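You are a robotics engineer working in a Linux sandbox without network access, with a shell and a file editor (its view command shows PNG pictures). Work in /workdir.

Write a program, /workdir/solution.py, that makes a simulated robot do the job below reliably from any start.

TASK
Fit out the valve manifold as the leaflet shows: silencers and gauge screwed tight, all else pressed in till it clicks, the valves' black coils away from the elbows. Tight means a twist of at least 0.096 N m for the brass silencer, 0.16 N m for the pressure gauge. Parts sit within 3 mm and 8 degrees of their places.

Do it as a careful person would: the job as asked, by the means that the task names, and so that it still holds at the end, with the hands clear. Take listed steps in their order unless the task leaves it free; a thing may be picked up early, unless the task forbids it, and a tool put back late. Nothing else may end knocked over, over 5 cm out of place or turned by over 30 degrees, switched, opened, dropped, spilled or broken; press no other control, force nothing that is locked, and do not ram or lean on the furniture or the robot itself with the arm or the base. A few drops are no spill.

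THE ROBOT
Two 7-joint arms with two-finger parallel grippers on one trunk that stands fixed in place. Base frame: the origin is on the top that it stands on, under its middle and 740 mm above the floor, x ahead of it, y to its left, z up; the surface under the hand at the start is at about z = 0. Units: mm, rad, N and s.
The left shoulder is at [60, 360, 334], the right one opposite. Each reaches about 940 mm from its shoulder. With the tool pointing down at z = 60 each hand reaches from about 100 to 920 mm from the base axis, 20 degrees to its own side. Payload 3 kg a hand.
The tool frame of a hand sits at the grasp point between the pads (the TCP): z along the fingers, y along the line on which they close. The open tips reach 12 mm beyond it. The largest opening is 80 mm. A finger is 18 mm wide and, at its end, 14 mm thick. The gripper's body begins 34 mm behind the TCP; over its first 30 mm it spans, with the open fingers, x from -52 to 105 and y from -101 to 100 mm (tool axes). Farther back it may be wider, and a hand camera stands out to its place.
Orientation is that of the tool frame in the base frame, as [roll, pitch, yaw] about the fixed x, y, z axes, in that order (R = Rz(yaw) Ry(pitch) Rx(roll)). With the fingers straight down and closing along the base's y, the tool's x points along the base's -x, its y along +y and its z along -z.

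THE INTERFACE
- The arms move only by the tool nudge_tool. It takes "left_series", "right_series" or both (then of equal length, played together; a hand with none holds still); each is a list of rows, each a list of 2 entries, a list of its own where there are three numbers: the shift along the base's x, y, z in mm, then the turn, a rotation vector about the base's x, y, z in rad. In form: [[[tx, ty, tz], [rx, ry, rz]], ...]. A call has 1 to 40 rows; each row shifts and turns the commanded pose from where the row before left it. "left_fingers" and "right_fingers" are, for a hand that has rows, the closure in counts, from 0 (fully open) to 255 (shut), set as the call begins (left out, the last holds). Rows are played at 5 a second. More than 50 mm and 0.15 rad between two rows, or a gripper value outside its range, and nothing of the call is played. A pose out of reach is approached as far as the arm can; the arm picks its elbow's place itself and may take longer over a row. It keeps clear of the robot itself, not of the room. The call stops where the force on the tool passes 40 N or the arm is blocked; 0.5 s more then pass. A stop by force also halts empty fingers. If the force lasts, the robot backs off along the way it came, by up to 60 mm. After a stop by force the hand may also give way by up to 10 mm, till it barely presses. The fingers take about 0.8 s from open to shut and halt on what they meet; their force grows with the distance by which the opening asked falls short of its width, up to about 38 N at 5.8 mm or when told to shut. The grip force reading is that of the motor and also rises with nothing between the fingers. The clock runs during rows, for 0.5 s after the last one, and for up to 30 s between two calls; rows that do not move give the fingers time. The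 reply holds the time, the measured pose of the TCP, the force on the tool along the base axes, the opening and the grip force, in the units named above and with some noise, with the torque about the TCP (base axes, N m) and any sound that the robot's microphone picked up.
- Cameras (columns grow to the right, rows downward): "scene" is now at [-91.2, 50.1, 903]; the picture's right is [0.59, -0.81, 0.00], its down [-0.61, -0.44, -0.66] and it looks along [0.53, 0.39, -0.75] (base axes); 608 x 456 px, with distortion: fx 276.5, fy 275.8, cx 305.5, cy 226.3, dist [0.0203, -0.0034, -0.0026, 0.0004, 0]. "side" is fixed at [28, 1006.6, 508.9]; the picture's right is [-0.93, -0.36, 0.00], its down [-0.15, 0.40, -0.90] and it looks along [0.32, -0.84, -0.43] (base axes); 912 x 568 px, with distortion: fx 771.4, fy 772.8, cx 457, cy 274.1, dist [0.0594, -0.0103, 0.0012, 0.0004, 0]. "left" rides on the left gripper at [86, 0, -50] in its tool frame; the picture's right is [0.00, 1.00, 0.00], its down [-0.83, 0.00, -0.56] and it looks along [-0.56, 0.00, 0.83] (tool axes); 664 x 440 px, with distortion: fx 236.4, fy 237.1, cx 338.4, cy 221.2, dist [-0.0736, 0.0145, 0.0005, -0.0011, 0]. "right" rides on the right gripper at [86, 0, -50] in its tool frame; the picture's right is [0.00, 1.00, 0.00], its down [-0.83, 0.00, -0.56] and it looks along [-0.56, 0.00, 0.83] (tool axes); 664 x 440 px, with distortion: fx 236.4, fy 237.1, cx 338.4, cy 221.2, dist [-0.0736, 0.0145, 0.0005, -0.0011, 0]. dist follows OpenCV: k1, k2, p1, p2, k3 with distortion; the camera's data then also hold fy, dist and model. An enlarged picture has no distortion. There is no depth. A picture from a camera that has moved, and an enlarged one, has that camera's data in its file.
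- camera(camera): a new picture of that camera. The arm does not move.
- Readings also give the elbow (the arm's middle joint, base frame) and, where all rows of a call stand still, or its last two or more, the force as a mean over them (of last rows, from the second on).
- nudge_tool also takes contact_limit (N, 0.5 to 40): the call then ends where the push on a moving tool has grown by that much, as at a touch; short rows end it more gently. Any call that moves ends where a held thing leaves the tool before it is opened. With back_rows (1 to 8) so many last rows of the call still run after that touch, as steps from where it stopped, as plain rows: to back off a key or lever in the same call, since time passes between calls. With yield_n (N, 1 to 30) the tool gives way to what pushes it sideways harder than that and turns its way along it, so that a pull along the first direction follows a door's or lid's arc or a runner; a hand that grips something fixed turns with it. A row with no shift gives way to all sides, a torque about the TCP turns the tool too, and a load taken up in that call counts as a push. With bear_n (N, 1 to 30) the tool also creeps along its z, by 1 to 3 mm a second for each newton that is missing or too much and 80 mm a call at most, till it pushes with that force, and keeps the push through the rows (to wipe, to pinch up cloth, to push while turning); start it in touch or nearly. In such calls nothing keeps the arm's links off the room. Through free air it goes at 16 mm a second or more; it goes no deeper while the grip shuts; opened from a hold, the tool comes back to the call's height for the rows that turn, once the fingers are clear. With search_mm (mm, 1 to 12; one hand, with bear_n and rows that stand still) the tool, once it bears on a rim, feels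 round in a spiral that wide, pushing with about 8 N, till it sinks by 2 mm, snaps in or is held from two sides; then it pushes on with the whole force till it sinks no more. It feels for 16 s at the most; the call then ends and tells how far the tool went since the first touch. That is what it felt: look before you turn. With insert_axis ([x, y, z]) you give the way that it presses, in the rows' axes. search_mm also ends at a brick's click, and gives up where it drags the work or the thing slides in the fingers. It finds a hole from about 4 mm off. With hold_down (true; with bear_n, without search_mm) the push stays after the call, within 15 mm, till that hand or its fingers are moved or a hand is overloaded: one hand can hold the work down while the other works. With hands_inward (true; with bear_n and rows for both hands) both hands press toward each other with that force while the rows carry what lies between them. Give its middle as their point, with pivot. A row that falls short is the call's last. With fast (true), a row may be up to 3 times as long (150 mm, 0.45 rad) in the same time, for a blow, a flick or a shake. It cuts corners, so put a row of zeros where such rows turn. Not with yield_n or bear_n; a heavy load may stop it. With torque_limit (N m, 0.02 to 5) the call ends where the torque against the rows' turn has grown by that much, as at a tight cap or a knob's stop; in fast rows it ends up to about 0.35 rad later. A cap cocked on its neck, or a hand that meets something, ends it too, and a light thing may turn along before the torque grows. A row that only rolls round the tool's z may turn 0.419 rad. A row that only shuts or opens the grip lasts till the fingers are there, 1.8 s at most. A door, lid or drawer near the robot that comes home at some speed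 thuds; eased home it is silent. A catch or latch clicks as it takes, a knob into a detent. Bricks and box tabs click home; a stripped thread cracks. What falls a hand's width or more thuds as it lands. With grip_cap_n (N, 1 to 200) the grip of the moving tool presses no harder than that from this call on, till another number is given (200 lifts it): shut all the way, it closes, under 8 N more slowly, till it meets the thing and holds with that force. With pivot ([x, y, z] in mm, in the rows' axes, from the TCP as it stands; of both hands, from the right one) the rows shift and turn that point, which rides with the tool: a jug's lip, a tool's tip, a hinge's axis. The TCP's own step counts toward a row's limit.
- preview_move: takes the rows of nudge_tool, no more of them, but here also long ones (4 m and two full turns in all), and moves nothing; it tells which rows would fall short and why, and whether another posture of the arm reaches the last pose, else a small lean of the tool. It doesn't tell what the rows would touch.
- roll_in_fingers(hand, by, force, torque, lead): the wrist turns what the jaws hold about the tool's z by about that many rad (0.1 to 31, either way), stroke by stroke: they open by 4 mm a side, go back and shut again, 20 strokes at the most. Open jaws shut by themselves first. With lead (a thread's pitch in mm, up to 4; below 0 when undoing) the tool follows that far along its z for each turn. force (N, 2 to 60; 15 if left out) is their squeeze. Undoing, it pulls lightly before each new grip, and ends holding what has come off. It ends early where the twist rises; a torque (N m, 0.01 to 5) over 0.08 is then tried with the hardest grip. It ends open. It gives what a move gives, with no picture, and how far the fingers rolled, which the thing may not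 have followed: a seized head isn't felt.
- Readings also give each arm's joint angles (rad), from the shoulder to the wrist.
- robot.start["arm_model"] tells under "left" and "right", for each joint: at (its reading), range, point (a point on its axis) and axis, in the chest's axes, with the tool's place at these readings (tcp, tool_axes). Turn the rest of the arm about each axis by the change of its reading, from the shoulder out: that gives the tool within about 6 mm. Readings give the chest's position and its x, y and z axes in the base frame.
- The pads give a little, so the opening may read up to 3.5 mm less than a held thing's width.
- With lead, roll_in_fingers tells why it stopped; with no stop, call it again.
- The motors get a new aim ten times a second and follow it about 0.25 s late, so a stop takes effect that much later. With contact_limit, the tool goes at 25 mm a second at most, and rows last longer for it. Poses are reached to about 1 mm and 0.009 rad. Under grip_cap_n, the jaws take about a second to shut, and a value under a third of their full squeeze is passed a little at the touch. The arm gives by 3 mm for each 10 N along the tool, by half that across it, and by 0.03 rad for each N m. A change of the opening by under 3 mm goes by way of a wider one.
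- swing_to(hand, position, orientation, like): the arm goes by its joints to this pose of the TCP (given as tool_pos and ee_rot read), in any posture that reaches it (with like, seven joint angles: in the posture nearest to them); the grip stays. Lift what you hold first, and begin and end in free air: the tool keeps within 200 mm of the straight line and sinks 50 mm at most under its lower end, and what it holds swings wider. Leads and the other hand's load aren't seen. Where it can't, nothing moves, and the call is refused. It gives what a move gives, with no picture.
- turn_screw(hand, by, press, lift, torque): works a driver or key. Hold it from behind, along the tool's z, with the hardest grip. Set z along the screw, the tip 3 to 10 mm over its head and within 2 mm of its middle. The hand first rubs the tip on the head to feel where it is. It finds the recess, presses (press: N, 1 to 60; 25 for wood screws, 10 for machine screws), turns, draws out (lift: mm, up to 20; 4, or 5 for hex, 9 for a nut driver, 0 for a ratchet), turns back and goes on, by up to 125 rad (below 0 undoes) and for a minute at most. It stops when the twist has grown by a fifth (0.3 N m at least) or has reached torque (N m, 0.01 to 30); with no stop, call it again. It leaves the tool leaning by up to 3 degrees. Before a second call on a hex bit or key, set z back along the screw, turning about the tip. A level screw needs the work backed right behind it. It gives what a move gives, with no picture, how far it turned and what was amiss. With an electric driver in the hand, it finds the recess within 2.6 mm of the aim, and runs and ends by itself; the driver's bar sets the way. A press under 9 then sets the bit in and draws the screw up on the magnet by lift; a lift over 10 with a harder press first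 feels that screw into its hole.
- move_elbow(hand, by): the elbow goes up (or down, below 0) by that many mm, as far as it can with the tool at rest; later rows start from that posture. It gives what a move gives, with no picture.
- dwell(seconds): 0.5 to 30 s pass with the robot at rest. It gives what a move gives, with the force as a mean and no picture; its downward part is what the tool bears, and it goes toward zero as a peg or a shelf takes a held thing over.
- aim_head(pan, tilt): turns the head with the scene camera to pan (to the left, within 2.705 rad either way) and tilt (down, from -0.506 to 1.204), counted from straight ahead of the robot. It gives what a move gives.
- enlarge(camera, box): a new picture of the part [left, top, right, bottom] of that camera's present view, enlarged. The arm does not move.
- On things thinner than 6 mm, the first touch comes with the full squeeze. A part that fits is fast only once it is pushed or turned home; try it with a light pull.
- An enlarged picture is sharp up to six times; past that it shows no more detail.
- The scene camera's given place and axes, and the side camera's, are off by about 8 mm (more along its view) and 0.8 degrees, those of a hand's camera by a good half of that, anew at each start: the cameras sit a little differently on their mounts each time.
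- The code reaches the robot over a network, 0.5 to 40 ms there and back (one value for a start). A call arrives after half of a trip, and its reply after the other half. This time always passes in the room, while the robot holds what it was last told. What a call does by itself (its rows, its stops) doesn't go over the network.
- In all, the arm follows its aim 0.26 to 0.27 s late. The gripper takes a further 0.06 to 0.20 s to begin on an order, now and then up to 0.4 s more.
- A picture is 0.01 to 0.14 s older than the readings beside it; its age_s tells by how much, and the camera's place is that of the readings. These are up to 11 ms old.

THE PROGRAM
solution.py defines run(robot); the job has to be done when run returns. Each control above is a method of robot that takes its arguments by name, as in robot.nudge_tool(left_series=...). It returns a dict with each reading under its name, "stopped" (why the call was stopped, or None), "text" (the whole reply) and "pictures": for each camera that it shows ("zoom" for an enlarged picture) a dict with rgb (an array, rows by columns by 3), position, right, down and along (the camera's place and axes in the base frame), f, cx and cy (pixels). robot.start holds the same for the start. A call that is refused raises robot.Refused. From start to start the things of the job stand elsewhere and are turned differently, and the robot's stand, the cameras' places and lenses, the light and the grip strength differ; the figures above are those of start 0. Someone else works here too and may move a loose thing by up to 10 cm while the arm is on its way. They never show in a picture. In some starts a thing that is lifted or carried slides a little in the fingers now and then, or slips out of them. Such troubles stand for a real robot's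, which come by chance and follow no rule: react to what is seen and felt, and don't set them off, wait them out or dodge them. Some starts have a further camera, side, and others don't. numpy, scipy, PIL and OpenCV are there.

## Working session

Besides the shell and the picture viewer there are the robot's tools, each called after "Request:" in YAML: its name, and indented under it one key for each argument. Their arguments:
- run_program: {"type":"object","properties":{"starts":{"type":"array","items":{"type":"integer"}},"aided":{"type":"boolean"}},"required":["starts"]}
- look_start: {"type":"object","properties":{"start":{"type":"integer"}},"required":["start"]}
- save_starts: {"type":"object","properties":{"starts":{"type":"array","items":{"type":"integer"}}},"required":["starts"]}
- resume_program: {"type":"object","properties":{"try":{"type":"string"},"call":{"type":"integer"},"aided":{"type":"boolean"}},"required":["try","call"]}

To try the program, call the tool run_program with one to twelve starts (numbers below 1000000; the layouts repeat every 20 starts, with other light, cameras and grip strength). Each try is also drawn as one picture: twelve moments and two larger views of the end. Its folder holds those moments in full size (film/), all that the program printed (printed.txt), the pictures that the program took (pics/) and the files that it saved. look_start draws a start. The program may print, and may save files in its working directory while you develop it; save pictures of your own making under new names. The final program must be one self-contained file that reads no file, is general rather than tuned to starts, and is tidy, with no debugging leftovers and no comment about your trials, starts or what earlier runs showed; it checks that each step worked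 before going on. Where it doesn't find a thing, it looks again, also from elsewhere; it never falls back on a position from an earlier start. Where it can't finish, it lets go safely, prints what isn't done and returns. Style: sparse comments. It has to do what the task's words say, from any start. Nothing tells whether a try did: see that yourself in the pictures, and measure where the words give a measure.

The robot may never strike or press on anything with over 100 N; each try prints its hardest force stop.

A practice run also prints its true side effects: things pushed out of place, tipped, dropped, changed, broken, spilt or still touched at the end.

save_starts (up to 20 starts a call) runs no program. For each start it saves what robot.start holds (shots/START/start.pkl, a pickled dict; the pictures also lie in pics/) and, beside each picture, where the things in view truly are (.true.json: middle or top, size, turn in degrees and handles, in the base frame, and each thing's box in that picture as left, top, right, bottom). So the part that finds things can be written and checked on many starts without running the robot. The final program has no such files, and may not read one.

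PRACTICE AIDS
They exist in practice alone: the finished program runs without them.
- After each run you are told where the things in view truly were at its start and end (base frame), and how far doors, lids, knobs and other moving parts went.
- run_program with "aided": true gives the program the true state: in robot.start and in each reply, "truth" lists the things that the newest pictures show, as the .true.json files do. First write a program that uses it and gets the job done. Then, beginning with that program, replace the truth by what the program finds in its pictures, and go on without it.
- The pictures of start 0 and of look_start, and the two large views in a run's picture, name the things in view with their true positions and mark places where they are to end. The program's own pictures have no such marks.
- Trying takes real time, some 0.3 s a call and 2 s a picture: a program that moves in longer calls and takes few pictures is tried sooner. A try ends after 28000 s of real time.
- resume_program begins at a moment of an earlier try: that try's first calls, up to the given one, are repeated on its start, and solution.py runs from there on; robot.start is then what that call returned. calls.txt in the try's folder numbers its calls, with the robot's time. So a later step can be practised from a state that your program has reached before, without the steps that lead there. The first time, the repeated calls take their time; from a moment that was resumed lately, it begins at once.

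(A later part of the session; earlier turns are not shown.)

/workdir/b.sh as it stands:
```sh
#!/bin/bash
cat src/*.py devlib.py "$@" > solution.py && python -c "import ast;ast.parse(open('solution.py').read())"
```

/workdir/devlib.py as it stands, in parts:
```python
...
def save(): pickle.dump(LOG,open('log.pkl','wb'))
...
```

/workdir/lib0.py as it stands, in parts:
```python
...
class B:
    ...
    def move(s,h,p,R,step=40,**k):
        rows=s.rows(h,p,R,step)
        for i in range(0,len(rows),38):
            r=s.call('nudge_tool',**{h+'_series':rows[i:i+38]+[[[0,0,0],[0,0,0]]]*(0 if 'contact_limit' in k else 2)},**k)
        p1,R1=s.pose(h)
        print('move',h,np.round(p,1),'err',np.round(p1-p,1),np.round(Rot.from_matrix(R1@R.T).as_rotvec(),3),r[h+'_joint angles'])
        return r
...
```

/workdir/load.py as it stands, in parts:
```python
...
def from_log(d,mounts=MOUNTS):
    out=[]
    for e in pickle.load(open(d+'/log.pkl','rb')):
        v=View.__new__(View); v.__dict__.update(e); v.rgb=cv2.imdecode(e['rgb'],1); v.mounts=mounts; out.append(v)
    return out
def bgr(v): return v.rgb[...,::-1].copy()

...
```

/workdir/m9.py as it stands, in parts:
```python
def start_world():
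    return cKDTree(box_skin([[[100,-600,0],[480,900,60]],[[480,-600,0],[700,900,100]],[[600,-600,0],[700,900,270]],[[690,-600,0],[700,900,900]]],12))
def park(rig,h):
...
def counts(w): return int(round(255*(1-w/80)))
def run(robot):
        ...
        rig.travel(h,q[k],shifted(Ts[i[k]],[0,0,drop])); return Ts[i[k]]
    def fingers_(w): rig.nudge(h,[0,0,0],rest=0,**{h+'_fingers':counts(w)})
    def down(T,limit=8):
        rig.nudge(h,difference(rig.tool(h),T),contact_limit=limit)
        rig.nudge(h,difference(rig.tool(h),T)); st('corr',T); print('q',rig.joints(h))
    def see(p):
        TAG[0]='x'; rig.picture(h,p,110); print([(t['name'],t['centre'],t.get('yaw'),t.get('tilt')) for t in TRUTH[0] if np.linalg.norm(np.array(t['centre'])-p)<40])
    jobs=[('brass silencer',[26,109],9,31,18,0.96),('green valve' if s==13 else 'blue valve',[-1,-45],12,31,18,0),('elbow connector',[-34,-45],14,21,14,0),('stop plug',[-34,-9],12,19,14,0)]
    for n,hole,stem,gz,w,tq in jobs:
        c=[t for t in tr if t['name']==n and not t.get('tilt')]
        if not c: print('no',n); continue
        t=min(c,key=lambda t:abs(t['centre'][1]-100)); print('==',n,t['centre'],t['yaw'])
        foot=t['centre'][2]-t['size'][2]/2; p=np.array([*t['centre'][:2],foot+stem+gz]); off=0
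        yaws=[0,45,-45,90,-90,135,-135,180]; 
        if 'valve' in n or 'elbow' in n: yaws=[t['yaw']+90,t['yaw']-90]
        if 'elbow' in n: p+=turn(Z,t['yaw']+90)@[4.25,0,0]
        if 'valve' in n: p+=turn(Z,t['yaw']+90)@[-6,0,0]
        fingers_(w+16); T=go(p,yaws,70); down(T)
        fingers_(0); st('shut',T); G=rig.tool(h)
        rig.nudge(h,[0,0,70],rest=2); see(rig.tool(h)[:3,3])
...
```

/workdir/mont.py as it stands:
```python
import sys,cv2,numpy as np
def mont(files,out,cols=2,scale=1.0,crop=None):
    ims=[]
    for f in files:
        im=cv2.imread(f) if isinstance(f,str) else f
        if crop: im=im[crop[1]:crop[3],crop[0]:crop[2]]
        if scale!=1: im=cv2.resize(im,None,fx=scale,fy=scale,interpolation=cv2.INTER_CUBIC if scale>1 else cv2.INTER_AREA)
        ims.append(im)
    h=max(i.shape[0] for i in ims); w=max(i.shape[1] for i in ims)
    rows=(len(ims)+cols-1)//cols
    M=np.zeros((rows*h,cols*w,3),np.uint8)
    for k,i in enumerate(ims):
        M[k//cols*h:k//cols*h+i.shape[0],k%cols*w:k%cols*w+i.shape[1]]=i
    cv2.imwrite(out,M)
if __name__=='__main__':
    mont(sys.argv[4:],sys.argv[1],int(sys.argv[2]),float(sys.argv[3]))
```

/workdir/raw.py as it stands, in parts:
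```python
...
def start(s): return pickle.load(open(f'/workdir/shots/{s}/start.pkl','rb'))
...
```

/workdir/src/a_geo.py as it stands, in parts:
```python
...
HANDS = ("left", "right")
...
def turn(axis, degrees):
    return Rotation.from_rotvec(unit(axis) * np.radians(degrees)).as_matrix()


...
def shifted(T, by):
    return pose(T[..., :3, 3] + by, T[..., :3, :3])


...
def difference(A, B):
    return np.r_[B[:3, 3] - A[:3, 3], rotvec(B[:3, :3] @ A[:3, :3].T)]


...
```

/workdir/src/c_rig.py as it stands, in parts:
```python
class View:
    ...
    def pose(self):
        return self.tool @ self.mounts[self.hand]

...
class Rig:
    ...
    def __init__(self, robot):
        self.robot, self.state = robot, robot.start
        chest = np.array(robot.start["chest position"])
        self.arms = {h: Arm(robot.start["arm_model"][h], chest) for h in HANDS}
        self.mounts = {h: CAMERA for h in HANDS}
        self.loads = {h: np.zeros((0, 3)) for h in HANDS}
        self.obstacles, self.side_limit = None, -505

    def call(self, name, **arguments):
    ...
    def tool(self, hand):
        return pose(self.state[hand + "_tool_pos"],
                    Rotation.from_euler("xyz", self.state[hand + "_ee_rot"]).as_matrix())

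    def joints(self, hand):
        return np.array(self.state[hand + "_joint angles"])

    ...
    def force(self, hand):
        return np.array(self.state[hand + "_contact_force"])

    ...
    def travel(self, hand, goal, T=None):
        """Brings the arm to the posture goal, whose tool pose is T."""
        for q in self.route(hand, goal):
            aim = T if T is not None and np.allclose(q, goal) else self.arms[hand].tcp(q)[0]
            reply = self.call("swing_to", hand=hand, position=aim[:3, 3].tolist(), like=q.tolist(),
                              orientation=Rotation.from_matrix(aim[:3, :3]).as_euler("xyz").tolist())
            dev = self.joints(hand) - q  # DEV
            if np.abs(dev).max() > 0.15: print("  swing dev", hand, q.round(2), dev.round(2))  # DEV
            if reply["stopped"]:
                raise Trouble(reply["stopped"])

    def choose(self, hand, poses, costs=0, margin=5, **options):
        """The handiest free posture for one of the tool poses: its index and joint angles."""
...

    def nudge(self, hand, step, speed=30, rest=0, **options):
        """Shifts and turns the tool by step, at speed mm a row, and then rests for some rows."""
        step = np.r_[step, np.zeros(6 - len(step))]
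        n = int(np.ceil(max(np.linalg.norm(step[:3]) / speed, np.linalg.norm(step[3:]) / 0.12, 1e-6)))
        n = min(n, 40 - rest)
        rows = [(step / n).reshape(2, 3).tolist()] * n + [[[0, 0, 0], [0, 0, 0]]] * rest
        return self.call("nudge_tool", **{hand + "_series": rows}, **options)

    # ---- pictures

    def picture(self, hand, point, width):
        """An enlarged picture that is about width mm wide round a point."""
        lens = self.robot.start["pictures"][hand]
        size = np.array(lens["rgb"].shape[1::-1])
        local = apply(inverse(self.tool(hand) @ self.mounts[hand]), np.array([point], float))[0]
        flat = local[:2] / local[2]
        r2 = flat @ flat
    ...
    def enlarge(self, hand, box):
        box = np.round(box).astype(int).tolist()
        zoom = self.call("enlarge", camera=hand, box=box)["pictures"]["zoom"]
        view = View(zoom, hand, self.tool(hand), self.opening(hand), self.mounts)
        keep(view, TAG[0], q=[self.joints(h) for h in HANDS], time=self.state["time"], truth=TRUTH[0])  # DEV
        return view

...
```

```bash
cd /workdir && cut -c1-230 runs/013_start10/printed.txt | head -42; cat > p0.py <<'E'
from load import *
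V=from_log(sys.argv[1]); mont([bgr(v) for v in V],'v/a.png',4,0.55)
E
python p0.py runs/013_start10
```

```text
== brass silencer [346.0, 25.0, 23.0] 174.0
q 0.0 [ 0.92  0.22  0.01  2.47 -0.01  0.46 -0.63] [ 0.93  0.45  0.    2.43 -0.01  0.26 -0.63]
corr 12.4 [ 0.4  -0.1   0.2  -0.17  0.03  0.27] [-0.3 -0.4 -0.3] [0.03, 0.0, 0.0] 34.2 None []
q [ 0.87  0.41  0.04  2.44 -0.07  0.3  -0.59]
shut 13.6 [ 0.5   0.1   1.4  -0.17  0.03  0.27] [ 0.2 -0.4  0.8] [0.02, -0.02, -0.02] 17.1 None []
[('brass silencer', [346.0, 24.0, 93.0], 174.0, 1)]
q 0.1 [ 1.12  0.6   0.13  1.79 -0.11  0.76 -1.84] [ 1.14  0.72  0.1   1.77 -0.11  0.65 -1.84]
corr 21.7 [-0.2   0.9  -0.9  -0.21  0.23  0.11] [-0.1  0.1 -0.6] [0.01, 0.01, -0.02] 17.1 None []
q [ 1.08  0.7   0.16  1.77 -0.17  0.68 -1.8 ]
search 26.6 [0.3  0.1  5.8  0.38 0.   0.23] [ 1.6 -0.3 -0.6] [-0.03, 0.01, -0.01] 17.1 stopped in row 11 (right hand): it sank and bears again, or is held from two sides; the commanded pose is now the measured one [('the right too
roll 90.2 [ -0.1   -0.4    3.4    0.91   0.73 -99.58] [-0.1 -0.4 -0.2] [-0.01, 0.01, 0.01] 28.4 None [('fingers rolled', '17.453'), ('strokes', '7')]
[('brass silencer', [276.0, 259.0, 42.0], -19.0, 0)]
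roll 127.9 [   0.2     0.4     2.2     0.98    0.82 -122.43] [-0.5  0.1 -0.3] [0.02, -0.02, 0.01] 28.4 the twist at the wrist rose to the torque asked for [('fingers rolled', '7.557'), ('strokes', '5')]
[('brass silencer', [276.0, 259.0, 41.0], -88.0, 0)]
[('brass silencer', [276.0, 259.0, 41.0], -88.0, 0)]
== blue valve [326.0, 217.0, 27.0] 23.0
q 0.0 [ 1.12  0.54  0.01  1.9  -0.01  0.7  -0.84] [ 1.13  0.72  0.01  1.86 -0.01  0.56 -0.84]
corr 137.9 [ 0.16  1.02  0.8  -0.49  0.14  0.08] [ 0.2  0.  -0.6] [0.02, 0.01, -0.01] 34.2 None []
q [ 1.09  0.69  0.04  1.86 -0.05  0.6  -0.81]
shut 138.8 [ 0.16  1.12  0.8  -0.49  0.14  0.08] [0.1 0.7 1.4] [0.0, -0.02, -0.01] 17.4 None []
[('blue valve', [327.0, 216.0, 99.0], 23.0, 0)]
q 0.0 [ 1.15  0.24  0.02  2.38 -0.01  0.52  1.17] [ 1.16  0.41  0.01  2.36 -0.01  0.37  1.17]
corr 147.5 [ 0.1  -0.7  -1.    0.03  0.11 -0.17] [-0.3 -0.2  0. ] [0.02, -0.01, -0.01] 17.4 None []
q [ 1.16  0.37  0.01  2.37 -0.    0.4   1.17]
push 149.0 [ 1.1  -0.1  11.    0.03  0.   -0.11] [ 0.2  0.  -0.8] [-0.04, 0.0, -0.01] 17.4 None []
push 150.6 [ 1.1  -0.2   9.7   0.03  0.11 -0.11] [-0.7 -0.2 -0.2] [0.02, 0.0, -0.01] 17.4 None []
push 152.1 [ 1.3  -0.4   7.3   0.2   0.11 -0.1 ] [-1.   3.4 -0.3] [0.11, 0.02, 0.03] 17.4 None []
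push 153.7 [ 1.2  -0.5   5.1   0.32  0.   -0.1 ] [0.4 2.9 0.6] [0.11, -0.02, 0.03] 17.4 None []
push 155.2 [ 1.1  -0.5   1.8   0.32  0.   -0.1 ] [ 0.8  3.8 -0.8] [0.09, -0.04, 0.01] 17.4 None []
push 156.8 [ 1.5  -0.5   1.1   0.32  0.23 -0.1 ] [-1.6  4.4  2.9] [0.09, 0.16, -0.03] 17.4 None []
push 158.3 [ 1.5  -0.3   1.    0.15  0.29 -0.1 ] [-0.2  1.1  9.6] [-0.05, 0.22, 0.01] 17.4 None []
push 159.9 [ 1.5  -0.2   0.9   0.09  0.17 -0.1 ] [-2.  -2.8 16.6] [-0.09, 0.15, 0.04] 17.4 None []
push 161.4 [ 1.6  -0.2   0.9   0.2   0.11 -0.1 ] [-2.4 -3.9 21.4] [-0.11, 0.12, -0.01] 17.4 None []
[('blue valve', [264.0, 105.0, 41.0], -90.0, 0)]
pull 163.2 [ 1.6  -0.2   0.9   0.2  -0.   -0.17] [-0.9 -1.8 14.4] [-0.05, 0.1, 0.05] 17.4 None []
pull 164.9 [ 1.5  -0.2   0.9   0.09 -0.   -0.17] [-0.2 -1.8  7.8] [-0.03, 0.01, 0.01] 17.4 None []
pull 166.7 [ 1.4 -0.3  0.9  0.2  0.  -0.1] [0.9 2.8 2.4] [0.07, 0.04, 0.01] 17.4 None []
[('blue valve', [264.0, 105.0, 41.0], -90.0, 0)]
== elbow connector [329.0, 95.0, 19.0] 103.0
q 0.0 [ 1.08  0.32 -0.04  2.31  0.02  0.51 -2.34] [ 1.06  0.54 -0.02  2.26  0.02  0.34 -2.34]
corr 180.1 [-0.56 -0.04 -0.4   0.3   0.36  0.01] [0.3 0.2 0.3] [0.01, -0.01, -0.01] 29.9 None []
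q [ 1.01  0.5   0.03  2.28 -0.02  0.36 -2.32]
```

View /workdir/v/a.png

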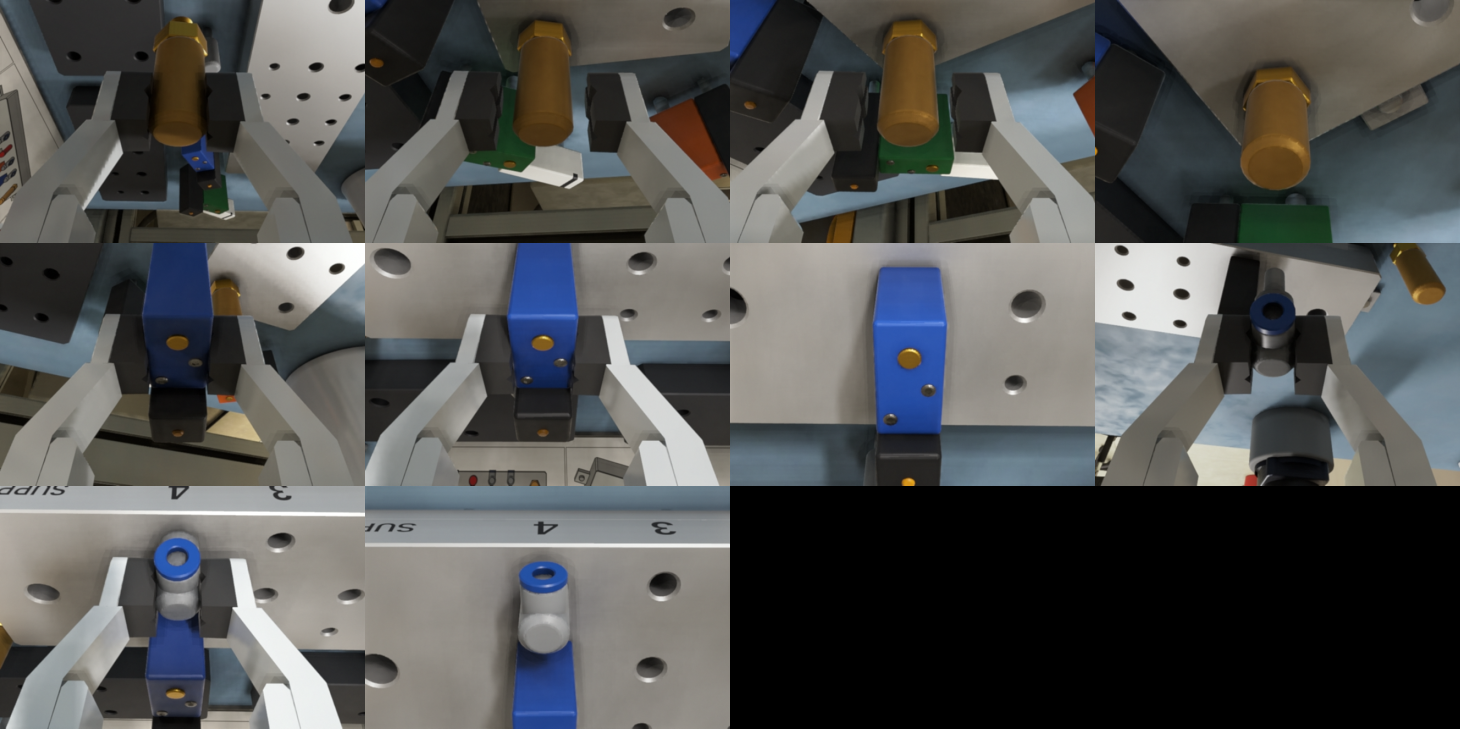

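```bash
cd /workdir && sed -n '22,34p;50,66p' runs/013_start10/calls.txt | cut -c1-200; cat > solution.py <<'E'
def run(robot):
    print(list(robot.start.keys()), list(robot.start.get('pictures',{}).keys()))
    def st(r): print(r['time'],r['right_tool_pos'],r['right_contact_force'],r.get('right_mean force'),r.get('heard'),r['stopped'])
    for k in range(9):
        r=robot.nudge_tool(right_series=[[[0,0,-1.5],[0,0,0]]]+[[[0,0,0],[0,0,0]]]*3); st(r)
        if r.get('heard') or r['stopped']: break
    print(robot.enlarge(camera='right',box=[200,100,470,340])['truth'][:2])
    for k in range(9):
        r=robot.nudge_tool(right_series=[[[0,0,3],[0,0,0]]]+[[[0,0,0],[0,0,0]]]*3); st(r)
    print(robot.enlarge(camera='right',box=[200,100,470,340])['truth'][:2])
E
```

```text
22 131.1 s nudge_tool
23 133.8 s swing_to
24 137.1 s nudge_tool
25 137.9 s nudge_tool
26 138.8 s nudge_tool
27 140.4 s nudge_tool
28 140.4 s enlarge
29 144.2 s swing_to
30 146.7 s nudge_tool
31 147.5 s nudge_tool
32 149.0 s nudge_tool
33 150.6 s nudge_tool
34 152.1 s nudge_tool
50 179.4 s nudge_tool
51 180.1 s nudge_tool
52 181.3 s nudge_tool
53 182.8 s nudge_tool
54 182.8 s enlarge
55 189.2 s swing_to
56 191.7 s nudge_tool
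57 192.5 s nudge_tool
58 194.0 s nudge_tool
59 195.6 s nudge_tool
60 197.1 s nudge_tool
61 198.7 s nudge_tool
62 200.2 s nudge_tool
63 201.8 s nudge_tool
64 203.3 s nudge_tool
65 204.8 s nudge_tool
66 206.4 s nudge_tool
```

Request:
resume_program:
  try: "013_start10"
  call: 40
  aided: true

```text
start 10: the program ran to its end; ended at 180 s after 14 calls; force stops 1, the hardest at 40 N; side effects: air valve blue is still touched; picture: runs/014_start10/film.png
truly, at the start (base frame, mm): blue valve middle [326.0, 217.0, 27.0], turned 23.0 degrees; orange valve middle [205.0, 349.0, 27.0], turned 127.0 degrees; green valve middle [319.0, 313.0, 27.0], turned -124.0 degrees; blanking module middle [301.0, 385.0, 15.0], turned 49.0 degrees; elbow connector middle [518.0, -75.0, 19.0], turned 113.0 degrees; elbow connector middle [295.0, -80.0, 19.0], turned 53.0 degrees; elbow connector middle [329.0, 95.0, 19.0], turned 103.0 degrees; stop plug middle [483.0, -149.0, 17.0], turned 118.0 degrees; brass silencer middle [306.0, 2.0, 23.0], turned 60.0 degrees; brass silencer middle [346.0, 25.0, 23.0], turned 174.0 degrees; pressure gauge middle [404.0, -63.0, 33.0], turned -89.0 degrees; leaflet middle [572.0, 174.0, 133.0], turned -89.0 degrees; third main switch middle [570.0, 543.0, 8.0], turned to 90.0 degrees (shut 0.0, open 90.0); valve holder middle [405.0, 275.0, 10.0], turned -90.0 degrees; fitting holder middle [402.0, 19.0, 10.0], turned -89.0 degrees; output flange middle [410.0, -170.0, 7.0], turned -90.0 degrees
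truly, at the end (base frame, mm): blue valve middle [263.0, 104.0, 68.0], turned -90.0 degrees; orange valve middle [205.0, 349.0, 27.0], turned 127.0 degrees; green valve middle [319.0, 313.0, 27.0], turned -124.0 degrees; blanking module middle [301.0, 385.0, 15.0], turned 49.0 degrees; elbow connector middle [518.0, -75.0, 19.0], turned 113.0 degrees; elbow connector middle [295.0, -80.0, 19.0], turned 53.0 degrees; elbow connector middle [329.0, 95.0, 19.0], turned 103.0 degrees; stop plug middle [483.0, -149.0, 17.0], turned 118.0 degrees; brass silencer middle [306.0, 2.0, 23.0], turned 60.0 degrees; brass silencer middle [276.0, 259.0, 41.0], turned -87.0 degrees; pressure gauge middle [404.0, -63.0, 33.0], turned -89.0 degrees; fitting holder middle [402.0, 19.0, 10.0], turned -89.0 degrees; valve holder middle [405.0, 275.0, 10.0], turned -90.0 degrees; ring roller middle [245.0, -165.0, 10.0], turned -90.0 degrees; ring roller middle [190.0, -165.0, 10.0], turned -90.0 degrees; ball bearing middle [320.0, -185.0, 6.0], turned -90.0 degrees
truly, parts that move: third main switch turns from 0 (shut) to 90 (open) degrees: 90 at the start, 90 to 90 on the way, 90 at the end
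['stopped', 'text', 'time', 'left_tool_pos', 'left_ee_rot', 'left_contact_force', 'left_mean force', 'left_wrist_torque', 'left_opening', 'left_gripper_force', 'left_joint angles', 'left_elbow', 'right_tool_pos', 'right_ee_rot', 'right_contact_force', 'right_mean force', 'right_wrist_torque', 'right_opening', 'right_gripper_force', 'right_joint angles', 'right_elbow', "right joints allow a turn about the tool's z of", 'chest position', 'chest axes', 'head pan, tilt', 'truth', 'pictures', 'arm_model'] []
165.4 [259.6, 104.8, 58.7] [-0.9, -5.3, 25.7] [-0.78, -5.29, 25.87] None None
166.8 [259.4, 105.0, 57.9] [-1.2, -5.4, 27.4] [-0.63, -5.12, 26.34] None None
167.8 [259.7, 104.7, 54.9] [-1.1, -1.1, 1.9] [-2.79, -6.55, 28.32] None stopped in row 3 (right hand): the force on the tool passed its limit at 40 N (the readings are from after the stop); the commanded pose is now the measured one
[{'name': 'blue valve', 'centre': [264.0, 105.0, 41.0], 'size': [18.0, 56.0, 54.0], 'yaw': -90.0, 'tilt': 0, 'foot_top_z': [14.0, 68.0]}, {'name': 'orange valve', 'centre': [205.0, 349.0, 27.0], 'size': [18.0, 56.0, 54.0], 'yaw': 127.0, 'tilt': 0, 'foot_top_z': [0.0, 54.0]}]
169.2 [259.8, 104.8, 57.5] [0.2, -0.1, -0.6] [0.07, 0.45, -0.85] None None
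170.6 [259.8, 104.8, 60.3] [-0.9, -0.4, 0.1] [-0.09, -0.02, -0.6] None None
171.9 [259.8, 104.7, 63.7] [-0.2, -1.0, -0.1] [0.03, 0.15, -0.68] None None
173.3 [259.8, 104.6, 66.3] [-0.4, 0.1, -1.0] [-0.14, 0.08, -0.81] None None
174.6 [259.8, 104.8, 69.7] [-0.6, 1.4, -0.9] [-0.32, 0.12, -0.64] None None
175.9 [259.7, 104.8, 72.7] [1.1, -0.7, -0.7] [0.27, -0.03, -0.68] None None
177.3 [259.5, 104.5, 76.5] [-0.2, 0.1, -0.6] [-0.07, 0.02, -0.86] None None
178.6 [258.6, 104.0, 79.0] [-0.3, 0.7, -0.6] [0.03, -0.03, -0.91] None None
180.0 [258.4, 104.2, 81.6] [0.5, 0.2, -1.0] [0.03, -0.05, -0.78] None None
[{'name': 'blue valve', 'centre': [263.0, 104.0, 68.0], 'size': [18.0, 56.0, 54.0], 'yaw': -90.0, 'tilt': 0, 'foot_top_z': [41.0, 95.0]}, {'name': 'orange valve', 'centre': [205.0, 349.0, 27.0], 'size': [18.0, 56.0, 54.0], 'yaw': 127.0, 'tilt': 0, 'foot_top_z': [0.0, 54.0]}]
```

```bash
cd /workdir
python - <<'E'
s=open('src/c_rig.py').read()
s=s.replace('''        self.obstacles, self.side_limit''','''        self.aims = {h: self.tool(h) for h in HANDS}
        self.obstacles, self.side_limit''')
s=s.replace('''            dev = self.joints(hand) - q  # DEV''','''            self.aims[hand] = self.tool(hand) if reply["stopped"] else aim
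            dev = self.joints(hand) - q  # DEV''')
a=s.index("    def nudge("); b=s.index("    # ---- pictures")
s=s[:a]+'''    def move(self, hand, T, speed=30, rest=0, **options):
        """Takes the tool straight to T at speed mm a row, and then rests for some rows."""
        step = difference(self.aims[hand], T)
        n = int(np.ceil(max(np.linalg.norm(step[:3]) / speed, np.linalg.norm(step[3:]) / 0.12, 1e-6)))
        n = min(n, 40 - rest)
        rows = [(step / n).reshape(2, 3).tolist()] * n + [[[0, 0, 0], [0, 0, 0]]] * rest
        reply = self.call("nudge_tool", **{hand + "_series": rows}, **options)
        short = any("out of reach" in key for key in reply)
        self.aims[hand] = self.tool(hand) if reply["stopped"] or short else T
        return reply

    def nudge(self, hand, by, **options):
        return self.move(hand, shifted(self.aims[hand], by), **options)

'''+s[b:]
open('src/c_rig.py','w').write(s)
s=open('m9.py').read()
a=s.index("    def down("); b=s.index("    def see(")
s=s[:a]+'''    def down(T,limit=8):
        rig.move(h,T,contact_limit=limit); st('down',T)
'''+s[b:]
a=s.index("    jobs=["); b=s.index("    for n,hole")
s=s[:a]+"    jobs=[('blue valve',[-1,63],12,31,18,0),('elbow connector',[-34,63],14,21,14,0),('stop plug',[-34,-9],12,19,14,0)]\n"+s[b:]
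a=s.index("            for k in range(9):")
s=s[:a]+'''            r=rig.nudge(h,[0,0,-stem-1],speed=3,rest=2); st('in',T)
            for k in range(9):
                r=rig.nudge(h,[0,0,-1.5],speed=1.5,rest=3); st('push',T)
                if rig.force(h)[2]>25 or r.get('heard'): break
            rig.move(h,rig.tool(h),rest=2); st('relax',T)
        fingers_(w+4); st('open',T); rig.nudge(h,[0,0,60]); see(q-[0,0,30])
    P=np.array([380,100,330.]); rig.nudge(h,[0,0,100])
    for tilt in(0,20):
      A=pose(P,np.array([-Z,X,Y]).T@np.eye(3)); A=pose(P,np.array([-Z,-X,Y]).T); A[:3,1]=np.cross(A[:3,2],A[:3,0])
      A=pose(P,turn(X,tilt)@A[:3,:3]); i,q=rig.choose('right',A[None],margin=-10); rig.travel('right',q,A); fingers_(14)
      B=pose(P+[0,0,90],np.array([Y,X,-Z]).T); rig.nudge('left',[0,0,0],left_fingers=counts(26)); i,q=rig.choose('left',B[None],hands_meet=True,margin=-10); rig.travel('left',q,B)
      t=robot.preview_move(left_series=[[[0,0,-2],[0,0,0]]]*40)['text']; print(t[:20],t[t.find('(row'):][:150])
      r=rig.nudge('left',[0,0,-68],speed=4,contact_limit=5); h='left'; st('meet',shifted(B,[0,0,-90])); h='right'
      rig.picture('right',P,150); rig.picture('left',P,150); rig.nudge('left',[0,0,100])
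  finally: save()
'''
s=s.replace("abs(t['centre'][1]-100)","abs(t['centre'][1]-100)").replace("[480,-600,0],[700,900,100]]","[520,-600,0],[700,900,100]]").replace("[480,900,60]","[520,900,55]")
open('m9.py','w').write(s)
E
./b.sh m9.py
```

```text
(no output)
```

Request:
run_program:
  starts: [4]
  aided: true

```text
start 4: the program ran to its end; ended at 110 s after 73 calls; force stops 0; side effects: none; picture: runs/015_start4/film.png
truly, at the start (base frame, mm): blue valve middle [316.0, 195.0, 27.0], turned -15.0 degrees; orange valve middle [268.0, 392.0, 27.0], turned -134.0 degrees; green valve middle [279.0, 321.0, 27.0], turned -118.0 degrees; blanking module middle [430.0, 434.0, 15.0], turned 48.0 degrees; elbow connector middle [296.0, -14.0, 19.0], turned -11.0 degrees; elbow connector middle [326.0, 33.0, 19.0], turned 32.0 degrees; elbow connector middle [196.0, -39.0, 19.0], turned 71.0 degrees; stop plug middle [332.0, -50.0, 17.0], turned 114.0 degrees; brass silencer middle [371.0, 150.0, 9.0], turned 53.0 degrees; brass silencer middle [332.0, 129.0, 23.0], turned 12.0 degrees; pressure gauge middle [459.0, -133.0, 22.0], turned -3.0 degrees; third main switch middle [571.0, 542.0, 8.0], turned to 90.0 degrees (shut 0.0, open 90.0); leaflet middle [568.0, 163.0, 133.0], turned -91.0 degrees; valve holder middle [405.0, 275.0, 10.0], turned -90.0 degrees; fitting holder middle [405.0, 25.0, 10.0], turned -90.0 degrees; output flange middle [421.0, -172.0, 7.0], turned -91.0 degrees
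truly, at the end (base frame, mm): blue valve middle [264.0, 213.0, 42.0], turned -90.0 degrees; orange valve middle [268.0, 392.0, 27.0], turned -134.0 degrees; green valve middle [279.0, 321.0, 27.0], turned -118.0 degrees; blanking module middle [430.0, 434.0, 15.0], turned 48.0 degrees; elbow connector middle [296.0, -14.0, 19.0], turned -11.0 degrees; elbow connector middle [213.0, 213.0, 31.0], turned -90.0 degrees; elbow connector middle [196.0, -39.0, 19.0], turned 71.0 degrees; stop plug middle [216.0, 141.0, 29.0], turned -111.0 degrees; brass silencer middle [371.0, 150.0, 9.0], turned 53.0 degrees; brass silencer middle [332.0, 129.0, 23.0], turned 12.0 degrees; pressure gauge middle [459.0, -133.0, 22.0], turned -3.0 degrees; leaflet middle [568.0, 163.0, 133.0], turned -91.0 degrees; fitting holder middle [405.0, 25.0, 10.0], turned -90.0 degrees; valve holder middle [405.0, 275.0, 10.0], turned -90.0 degrees; output flange middle [421.0, -172.0, 7.0], turned -91.0 degrees; ball bearing middle [320.0, -185.0, 6.0], turned -90.0 degrees
truly, parts that move: third main switch turns from 0 (shut) to 90 (open) degrees: 90 at the start, 90 to 90 on the way, 90 at the end
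 -0.21] [-0.6 -1.   3. ] [0.03, 0.04, -0.02] 12.7 None []
[('elbow connector', [324.0, 33.0, 88.0], 32.0, 1)]
q 0.0 [ 1.37  0.45 -0.07  2.06  0.05  0.63  1.27] [ 1.35  0.6  -0.05  2.03  0.05  0.51  1.27]
down 47.7 [ 0.3   0.3   0.    0.2  -0.    0.12] [0.2 0.5 0.8] [-0.02, -0.01, -0.01] 12.6 None []
in 49.6 [0.9  0.3  7.9  0.02 0.11 0.12] [-1.4 -6.2 12.5] [-0.2, 0.04, 0.01] 12.6 None []
push 50.9 [1.   0.3  4.7  0.02 0.11 0.12] [-1.4 -2.9  9.2] [-0.14, 0.03, -0.03] 12.6 None [('heard', 'snap')]
relax 52.1 [1.   0.3  4.6  0.02 0.11 0.12] [-2.2 -1.3  0.6] [-0.03, 0.05, -0.02] 12.6 None []
open 53.0 [1.8  0.6  4.3  0.02 0.11 0.12] [0.3 0.  0. ] [-0.01, -0.03, 0.01] 17.8 None []
[('elbow connector', [213.0, 213.0, 31.0], -90.0, 1)]
== stop plug [332.0, -50.0, 17.0] 114.0
q 0.1 [ 0.84  0.1   0.01  2.69 -0.    0.35  0.07] [ 0.85  0.39  0.    2.63 -0.    0.12  0.07]
down 61.8 [-0.7   0.5   1.1  -0.06 -0.06  0.01] [ 0.5  0.  -0.7] [-0.02, -0.01, 0.0] 30.7 None []
shut 62.8 [-0.6   0.3   1.1  -0.06 -0.06  0.01] [0.4 0.3 0.1] [0.02, -0.02, -0.01] 14.6 None []
[('stop plug', [331.0, -50.0, 86.0], 114.0, 0)]
q 0.0 [ 1.19  0.31  0.07  2.31 -0.05  0.52 -1.84] [ 1.23  0.47  0.04  2.29 -0.05  0.38 -1.84]
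down 71.9 [ 1.   -1.2  -1.2   0.03  0.11 -0.11] [-0.3 -0.3 -0.3] [-0.01, 0.01, 0.0] 14.6 None []
in 73.8 [ 0.4  -0.1   4.6   0.03  0.11 -0.11] [ 0.  -1.   6.3] [-0.08, 0.01, 0.02] 14.6 None []
push 75.1 [ 0.2  -0.3   4.    0.09  0.11 -0.  ] [-2.1  0.   7.9] [-0.04, 0.08, 0.03] 14.6 None []
push 76.5 [ 0.3   0.    3.4   0.03  0.11 -0.11] [-0.7 -3.3 12.2] [-0.06, 0.06, -0.01] 14.6 None []
push 77.8 [ 0.3  -0.1   2.6   0.09 -0.   -0.11] [ 0.7 -3.2 13.1] [-0.09, -0.02, 0.0] 14.6 None []
push 79.1 [ 0.3   0.   -0.6   0.03  0.11 -0.11] [-0.9 -2.4 10.1] [-0.08, 0.03, -0.01] 14.6 None [('heard', 'snap')]
relax 80.2 [ 0.3   0.   -0.6   0.03  0.11 -0.11] [0.6 0.2 1. ] [-0.03, 0.01, 0.0] 14.6 None []
open 81.5 [ 0.3   0.   -0.7   0.03  0.11 -0.11] [-0.1 -0.5  0.9] [0.01, 0.01, 0.01] 17.7 None []
[('stop plug', [216.0, 141.0, 29.0], -111.0, 1)]
every row is in reac h
meet 97.5 [-0.7  -0.9  22.    0.23 -0.09  0.18] [-0.3  0.4  0.8] [0.01, -0.01, 0.01] 25.7 None []
every row is in reac h
meet 108.6 [ 0.4   0.   23.8   0.23 -0.2   0.18] [-0.3  0.3  2.2] [0.06, 0.0, -0.01] 25.7 None []
```

```bash
cd /workdir && cut -c1-260 runs/015_start4/printed.txt | head -24
```

```text
== blue valve [316.0, 195.0, 27.0] -15.0
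q 0.0 [ 1.06  0.48  0.08  2.01 -0.06  0.65 -0.13] [ 1.09  0.67  0.05  1.97 -0.06  0.5  -0.13]
down 11.1 [ 0.35  0.5  -0.4   0.06  0.02 -0.08] [ 0.4 -0.1 -0.5] [0.03, 0.01, 0.02] 34.0 None []
shut 12.2 [ 0.55  0.5  -0.3   0.06  0.02 -0.08] [-0.6  0.7  0.4] [-0.02, -0.01, 0.0] 17.6 None []
[('blue valve', [317.0, 194.0, 98.0], -15.0, 0)]
q 0.0 [ 1.17  0.47  0.07  2.01 -0.05  0.67  1.27] [ 1.19  0.6   0.05  1.99 -0.05  0.55  1.27]
down 19.1 [-0.9   0.3  -0.2   0.2  -0.11 -0.01] [-0.2 -0.1 -0.9] [0.0, 0.03, 0.02] 17.6 None []
in 21.0 [ 0.3  -0.3   5.1  -0.03 -0.11 -0.01] [-0.2 -5.   6.9] [-0.14, 0.0, -0.02] 17.6 None []
push 22.4 [ 0.3  -0.1   4.6  -0.21 -0.17 -0.13] [-1.4 -6.2  9.5] [-0.22, -0.04, 0.0] 17.6 None []
push 23.7 [ 0.5   0.    3.9  -0.09 -0.17 -0.01] [-1.8 -6.2 12.6] [-0.27, 0.05, -0.02] 17.6 None []
push 25.0 [ 0.7   0.    3.3  -0.09 -0.06 -0.01] [-2.3 -7.5 15.7] [-0.29, 0.01, 0.0] 17.6 None []
push 26.3 [ 0.6  -0.1   0.5  -0.09 -0.06 -0.01] [-1.8 -5.5 12.6] [-0.21, -0.04, 0.0] 17.6 None [('heard', 'snap')]
relax 27.5 [ 0.6  -0.3   0.5   0.09 -0.06 -0.01] [-0.3 -0.8  0.3] [-0.05, -0.05, -0.03] 17.6 None []
open 28.4 [ 0.6  -0.3   0.4   0.09 -0.06 -0.01] [ 0.   0.  -0.2] [-0.03, -0.02, -0.01] 22.4 None []
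[('blue valve', [264.0, 213.0, 42.0], -90.0, 0)]
== elbow connector [326.0, 33.0, 19.0] 32.0
q 0.0 [ 0.96  0.22  0.02  2.48 -0.01  0.44 -1.14] [ 0.98  0.47  0.01  2.43 -0.01  0.24 -1.14]
down 38.2 [ 0.15 -0.7   3.5   0.05 -0.08 -0.21] [ 0.  -0.4  0.3] [-0.02, 0.04, -0.03] 30.2 stopped in row 3 (right hand): the force on the tool changed by as much as was asked; the commanded pose now lies on the row's line, as far along as the tool got []
shut 39.4 [ 0.35 -0.8   4.1   0.05 -0.08 -0.21] [-0.6 -1.   3. ] [0.03, 0.04, -0.02] 12.7 None []
[('elbow connector', [324.0, 33.0, 88.0], 32.0, 1)]
q 0.0 [ 1.37  0.45 -0.07  2.06  0.05  0.63  1.27] [ 1.35  0.6  -0.05  2.03  0.05  0.51  1.27]
down 47.7 [ 0.3   0.3   0.    0.2  -0.    0.12] [0.2 0.5 0.8] [-0.02, -0.01, -0.01] 12.6 None []
in 49.6 [0.9  0.3  7.9  0.02 0.11 0.12] [-1.4 -6.2 12.5] [-0.2, 0.04, 0.01] 12.6 None []
push 50.9 [1.   0.3  4.7  0.02 0.11 0.12] [-1.4 -2.9  9.2] [-0.14, 0.03, -0.03] 12.6 None [('heard', 'snap')]
```

```bash
cd /workdir
cat > p0.py <<'E'
from load import *
V=from_log(sys.argv[1]); mont([bgr(v) for v in V[int(sys.argv[2]):int(sys.argv[3])]],'v/a.png',int(sys.argv[4]),float(sys.argv[5]))
E
python p0.py runs/015_start4 2 10 4 0.55
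```

```text
(no output)
```

View /workdir/v/a.png

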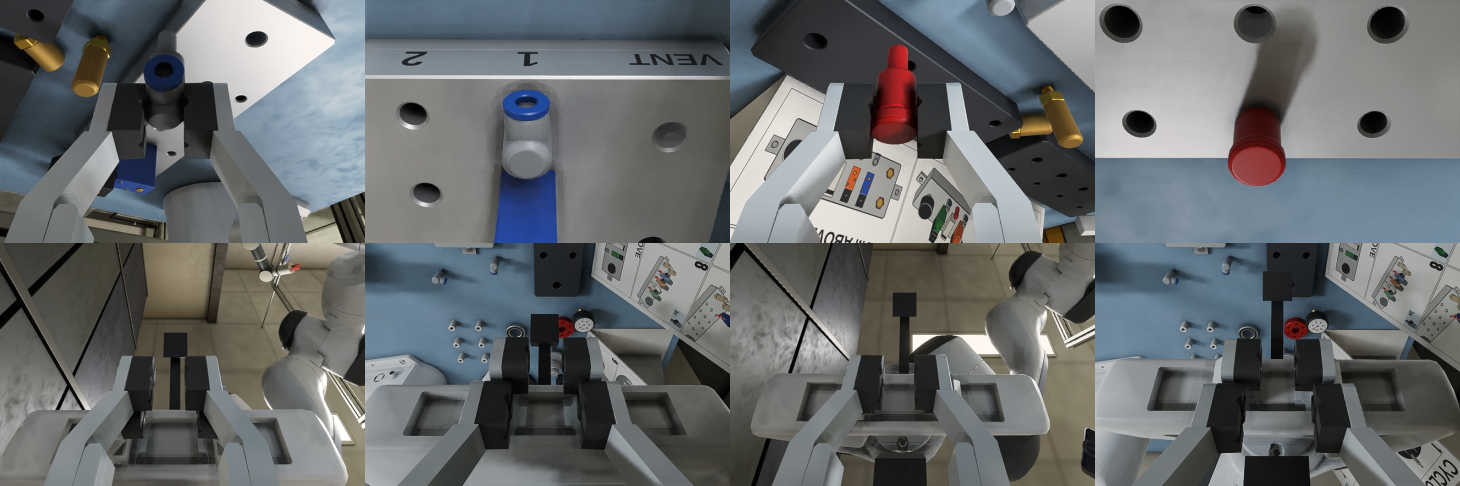

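```bash
cd /workdir && sed -n 1,45p shape.py | cut -c1-260; python - <<'E'
import pickle,json,glob
seen={}
for s in (0,2,5,8,9,12,13,14):
    for e in pickle.load(open(f'/workdir/runs/008_start{s}/log.pkl','rb')):
        for t in e['truth'] or []:
            if t['name'] not in seen or s==2: seen[t['name']]=(s,t)
for k,(s,t) in seen.items(): print(s,{a:b for a,b in t.items() if a!='foot_top_z'})
E
```

```text
from load import *
V=from_pics('runs/006_start2',['left']*6+['right']*10+['left']*7+['right']*40)
plate,err=calibrate(V[:16],pose([250,150,26]),MOUNTS); print(plate[:3,3],err)
E3=from_log('runs/007_start3',{h:CAMERA for h in HANDS}); M3=E3[0].mounts
print(calibrate([v for v in E3 if v.tag=='cal'],pose([300,150,26]),M3)[0][:3,3])
V+=[v for v in E3 if v.tag=='valve']
A=np.array
def valve(p): return Solid(('c',block(A([p[0],-p[1],0]),A([p[2],p[1],p[3]]),.6)),('k',block(A([p[2],-p[7],p[8]]),A([p[4],p[7],p[5]]),.8)),('s',rod(4.5,-p[6],0,(1,0))),('s',rod(3,-p[6],0,(1,0))+[30,0,0]))
def blank(p): return Solid(('c',block(A([p[0],-p[1],0]),A([p[2],p[1],p[3]]),.6)),('s',rod(p[4],-p[6],0,(1,0))),('s',rod(p[5],-p[6],0,(1,0))+[30,0,0]))
def elbow(p): return Solid(('g',rod(p[0],0,p[1],(0.3,p[2]))),('g',rod(p[3],-p[4],0,(1,0))),('g',rod(p[5],0,p[6])@turn(Y,-90).T+[0,0,p[7]]),('b',rod(p[8],p[6],p[9],(.3,.3))@turn(Y,-90).T+[0,0,p[7]]))
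def plug(p): return Solid(('r',rod(p[0],0,p[1])),('r',rod(p[2],p[1],p[3],(.3,p[6]))),('r',rod(p[4],-p[5],0,(1,0))))
def sil(p): return Solid(('b',rod(p[0],p[1],p[2],(0,p[3]))),('b',rod(p[4],0,p[1],(.3,.3),n=6)),('b',rod(p[5],-p[6],0,(.7,0))))
def gauge(p): return Solid(('k',rod(p[0],p[1],p[2],(p[3],p[3]),48)),('b',rod(p[4],0,p[1],(.3,0),n=6)),('b',rod(p[5],-p[6],0,(.7,0))),('w',rod(p[7],p[2]-1,p[2]+.1,n=48)))
def at(c,yaw,mid,R=np.eye(3)):
    R=turn(Z,yaw)@R; return pose(A(c)-R@A(mid),R)
def lying(c,az,mid,roll=0): return at(c,az,mid,turn(Y,90)@turn(Z,roll))
J={'valve':(valve,[-13,9,24,34,43,41,12,9,0],[((16,17,18),at([373,436,27],138,[15,0,15])),((20,21,22),at([308,374,27],86,[15,0,15]))]),
'blank':(blank,[-13,9,43,18,4.5,3,12],[((23,24,25,26),at([328,169,15],165,[15,0,3],turn(X,180)))]),
'elbow':(elbow,[7,26,2,4,12,6,11,18,6,13],[((27,28,29,30),at([291,-123,19],146,[-3,0,7])),((31,32),at([498,-115,19],77,[-3,0,7]))]),
'plug':(plug,[7,18,8,22,4,12,1],[((34,35,23),lying([317,105,7.5],187,[0,0,5]))]),
'sil':(sil,[9,6,36,2,10.4,4.8,10],[((36,37,38,39),at([409,-122,23],-94,[0,0,13])),((40,41,42),lying([346,-50,9],212,[0,0,13],30))]),
'gauge':(gauge,[21,12,32,1,9.8,6.5,11,19],[((43,44,45,46),lying([313,4,21],211,[0,0,10.5],30))])}
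if __name__=='__main__':
  ims=[]
  for n,(b,p,L) in J.items():
    for ks,T in L:
        for k in ks[:3]: ims.append(crop(draw(bgr(V[k]),V[k],b(p),T),V[k],apply(T,A([[10*(n in('valve','blank')),0,10.]]))[0],75,220))
  mont(ims,'v/a.png',6)
2 {'name': 'blue valve', 'centre': [373.0, 436.0, 27.0], 'size': [18.0, 56.0, 54.0], 'yaw': 48.0, 'tilt': 0}
2 {'name': 'orange valve', 'centre': [308.0, 374.0, 27.0], 'size': [18.0, 56.0, 54.0], 'yaw': -4.0, 'tilt': 0}
2 {'name': 'green valve', 'centre': [405.0, 301.0, 35.0], 'size': [18.0, 56.0, 54.0], 'yaw': -90.0, 'tilt': 0}
2 {'name': 'blanking module', 'centre': [328.0, 169.0, 15.0], 'size': [18.0, 56.0, 30.0], 'yaw': -105.0, 'tilt': 180}
2 {'name': 'elbow connector', 'centre': [337.0, 257.0, 7.0], 'size': [14.0, 20.0, 38.0], 'yaw': 43.0, 'tilt': 90}
2 {'name': 'stop plug', 'centre': [317.0, 105.0, 7.0], 'size': [16.0, 16.0, 34.0], 'yaw': -83.0, 'tilt': 86}
2 {'name': 'brass silencer', 'centre': [346.0, -50.0, 9.0], 'size': [21.0, 18.0, 46.0], 'yaw': 122.0, 'tilt': 90}
2 {'name': 'pressure gauge', 'centre': [313.0, 4.0, 21.0], 'size': [42.0, 42.0, 43.0], 'yaw': -59.0, 'tilt': 90}
2 {'name': 'leaflet', 'centre': [572.0, 190.0, 133.0], 'size': [420.0, 193.0, 265.0], 'yaw': -92.0, 'tilt': 0}
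2 {'name': 'knurled nut', 'centre': [425.0, -345.0, 12.0], 'size': [25.0, 25.0, 24.0], 'yaw': -90.0, 'tilt': 0}
2 {'name': 'pin carrier', 'centre': [405.0, -265.0, 29.0], 'size': [61.0, 61.0, 57.0], 'yaw': -75.0, 'tilt': 0}
2 {'name': 'output flange', 'centre': [410.0, -170.0, 7.0], 'size': [50.0, 50.0, 14.0], 'yaw': -90.0, 'tilt': 0}
2 {'name': 'ball bearing', 'centre': [320.0, -185.0, 6.0], 'size': [42.0, 42.0, 12.0], 'yaw': -90.0, 'tilt': 0}
0 {'name': 'brass cam', 'centre': [360.0, -115.0, 10.0], 'size': [24.0, 24.0, 20.0], 'yaw': -40.0, 'tilt': 0}
2 {'name': 'ring roller', 'centre': [245.0, -165.0, 10.0], 'size': [14.0, 14.0, 20.0], 'yaw': -90.0, 'tilt': 0}
2 {'name': 'fitting holder', 'centre': [410.0, 34.0, 10.0], 'size': [216.0, 84.0, 20.0], 'yaw': -90.0, 'tilt': 0}
2 {'name': 'valve holder', 'centre': [405.0, 275.0, 10.0], 'size': [216.0, 84.0, 20.0], 'yaw': -90.0, 'tilt': 0}
2 {'name': 'third main switch', 'centre': [571.0, 542.0, 8.0], 'handles': [[576.0, 542.0, 8.0]], 'moves': 'turns', 'axis': [-1.0, 0.0, 0.0], 'pivot': [564.0, 542.0, 8.0], 'now': 90.0, 'shut_open': [0.0, 90.0]}
12 {'name': 'three-armed cover', 'centre': [381.0, -360.0, 8.0], 'size': [131.0, 116.0, 16.0], 'yaw': -90.0, 'tilt': 0}
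```

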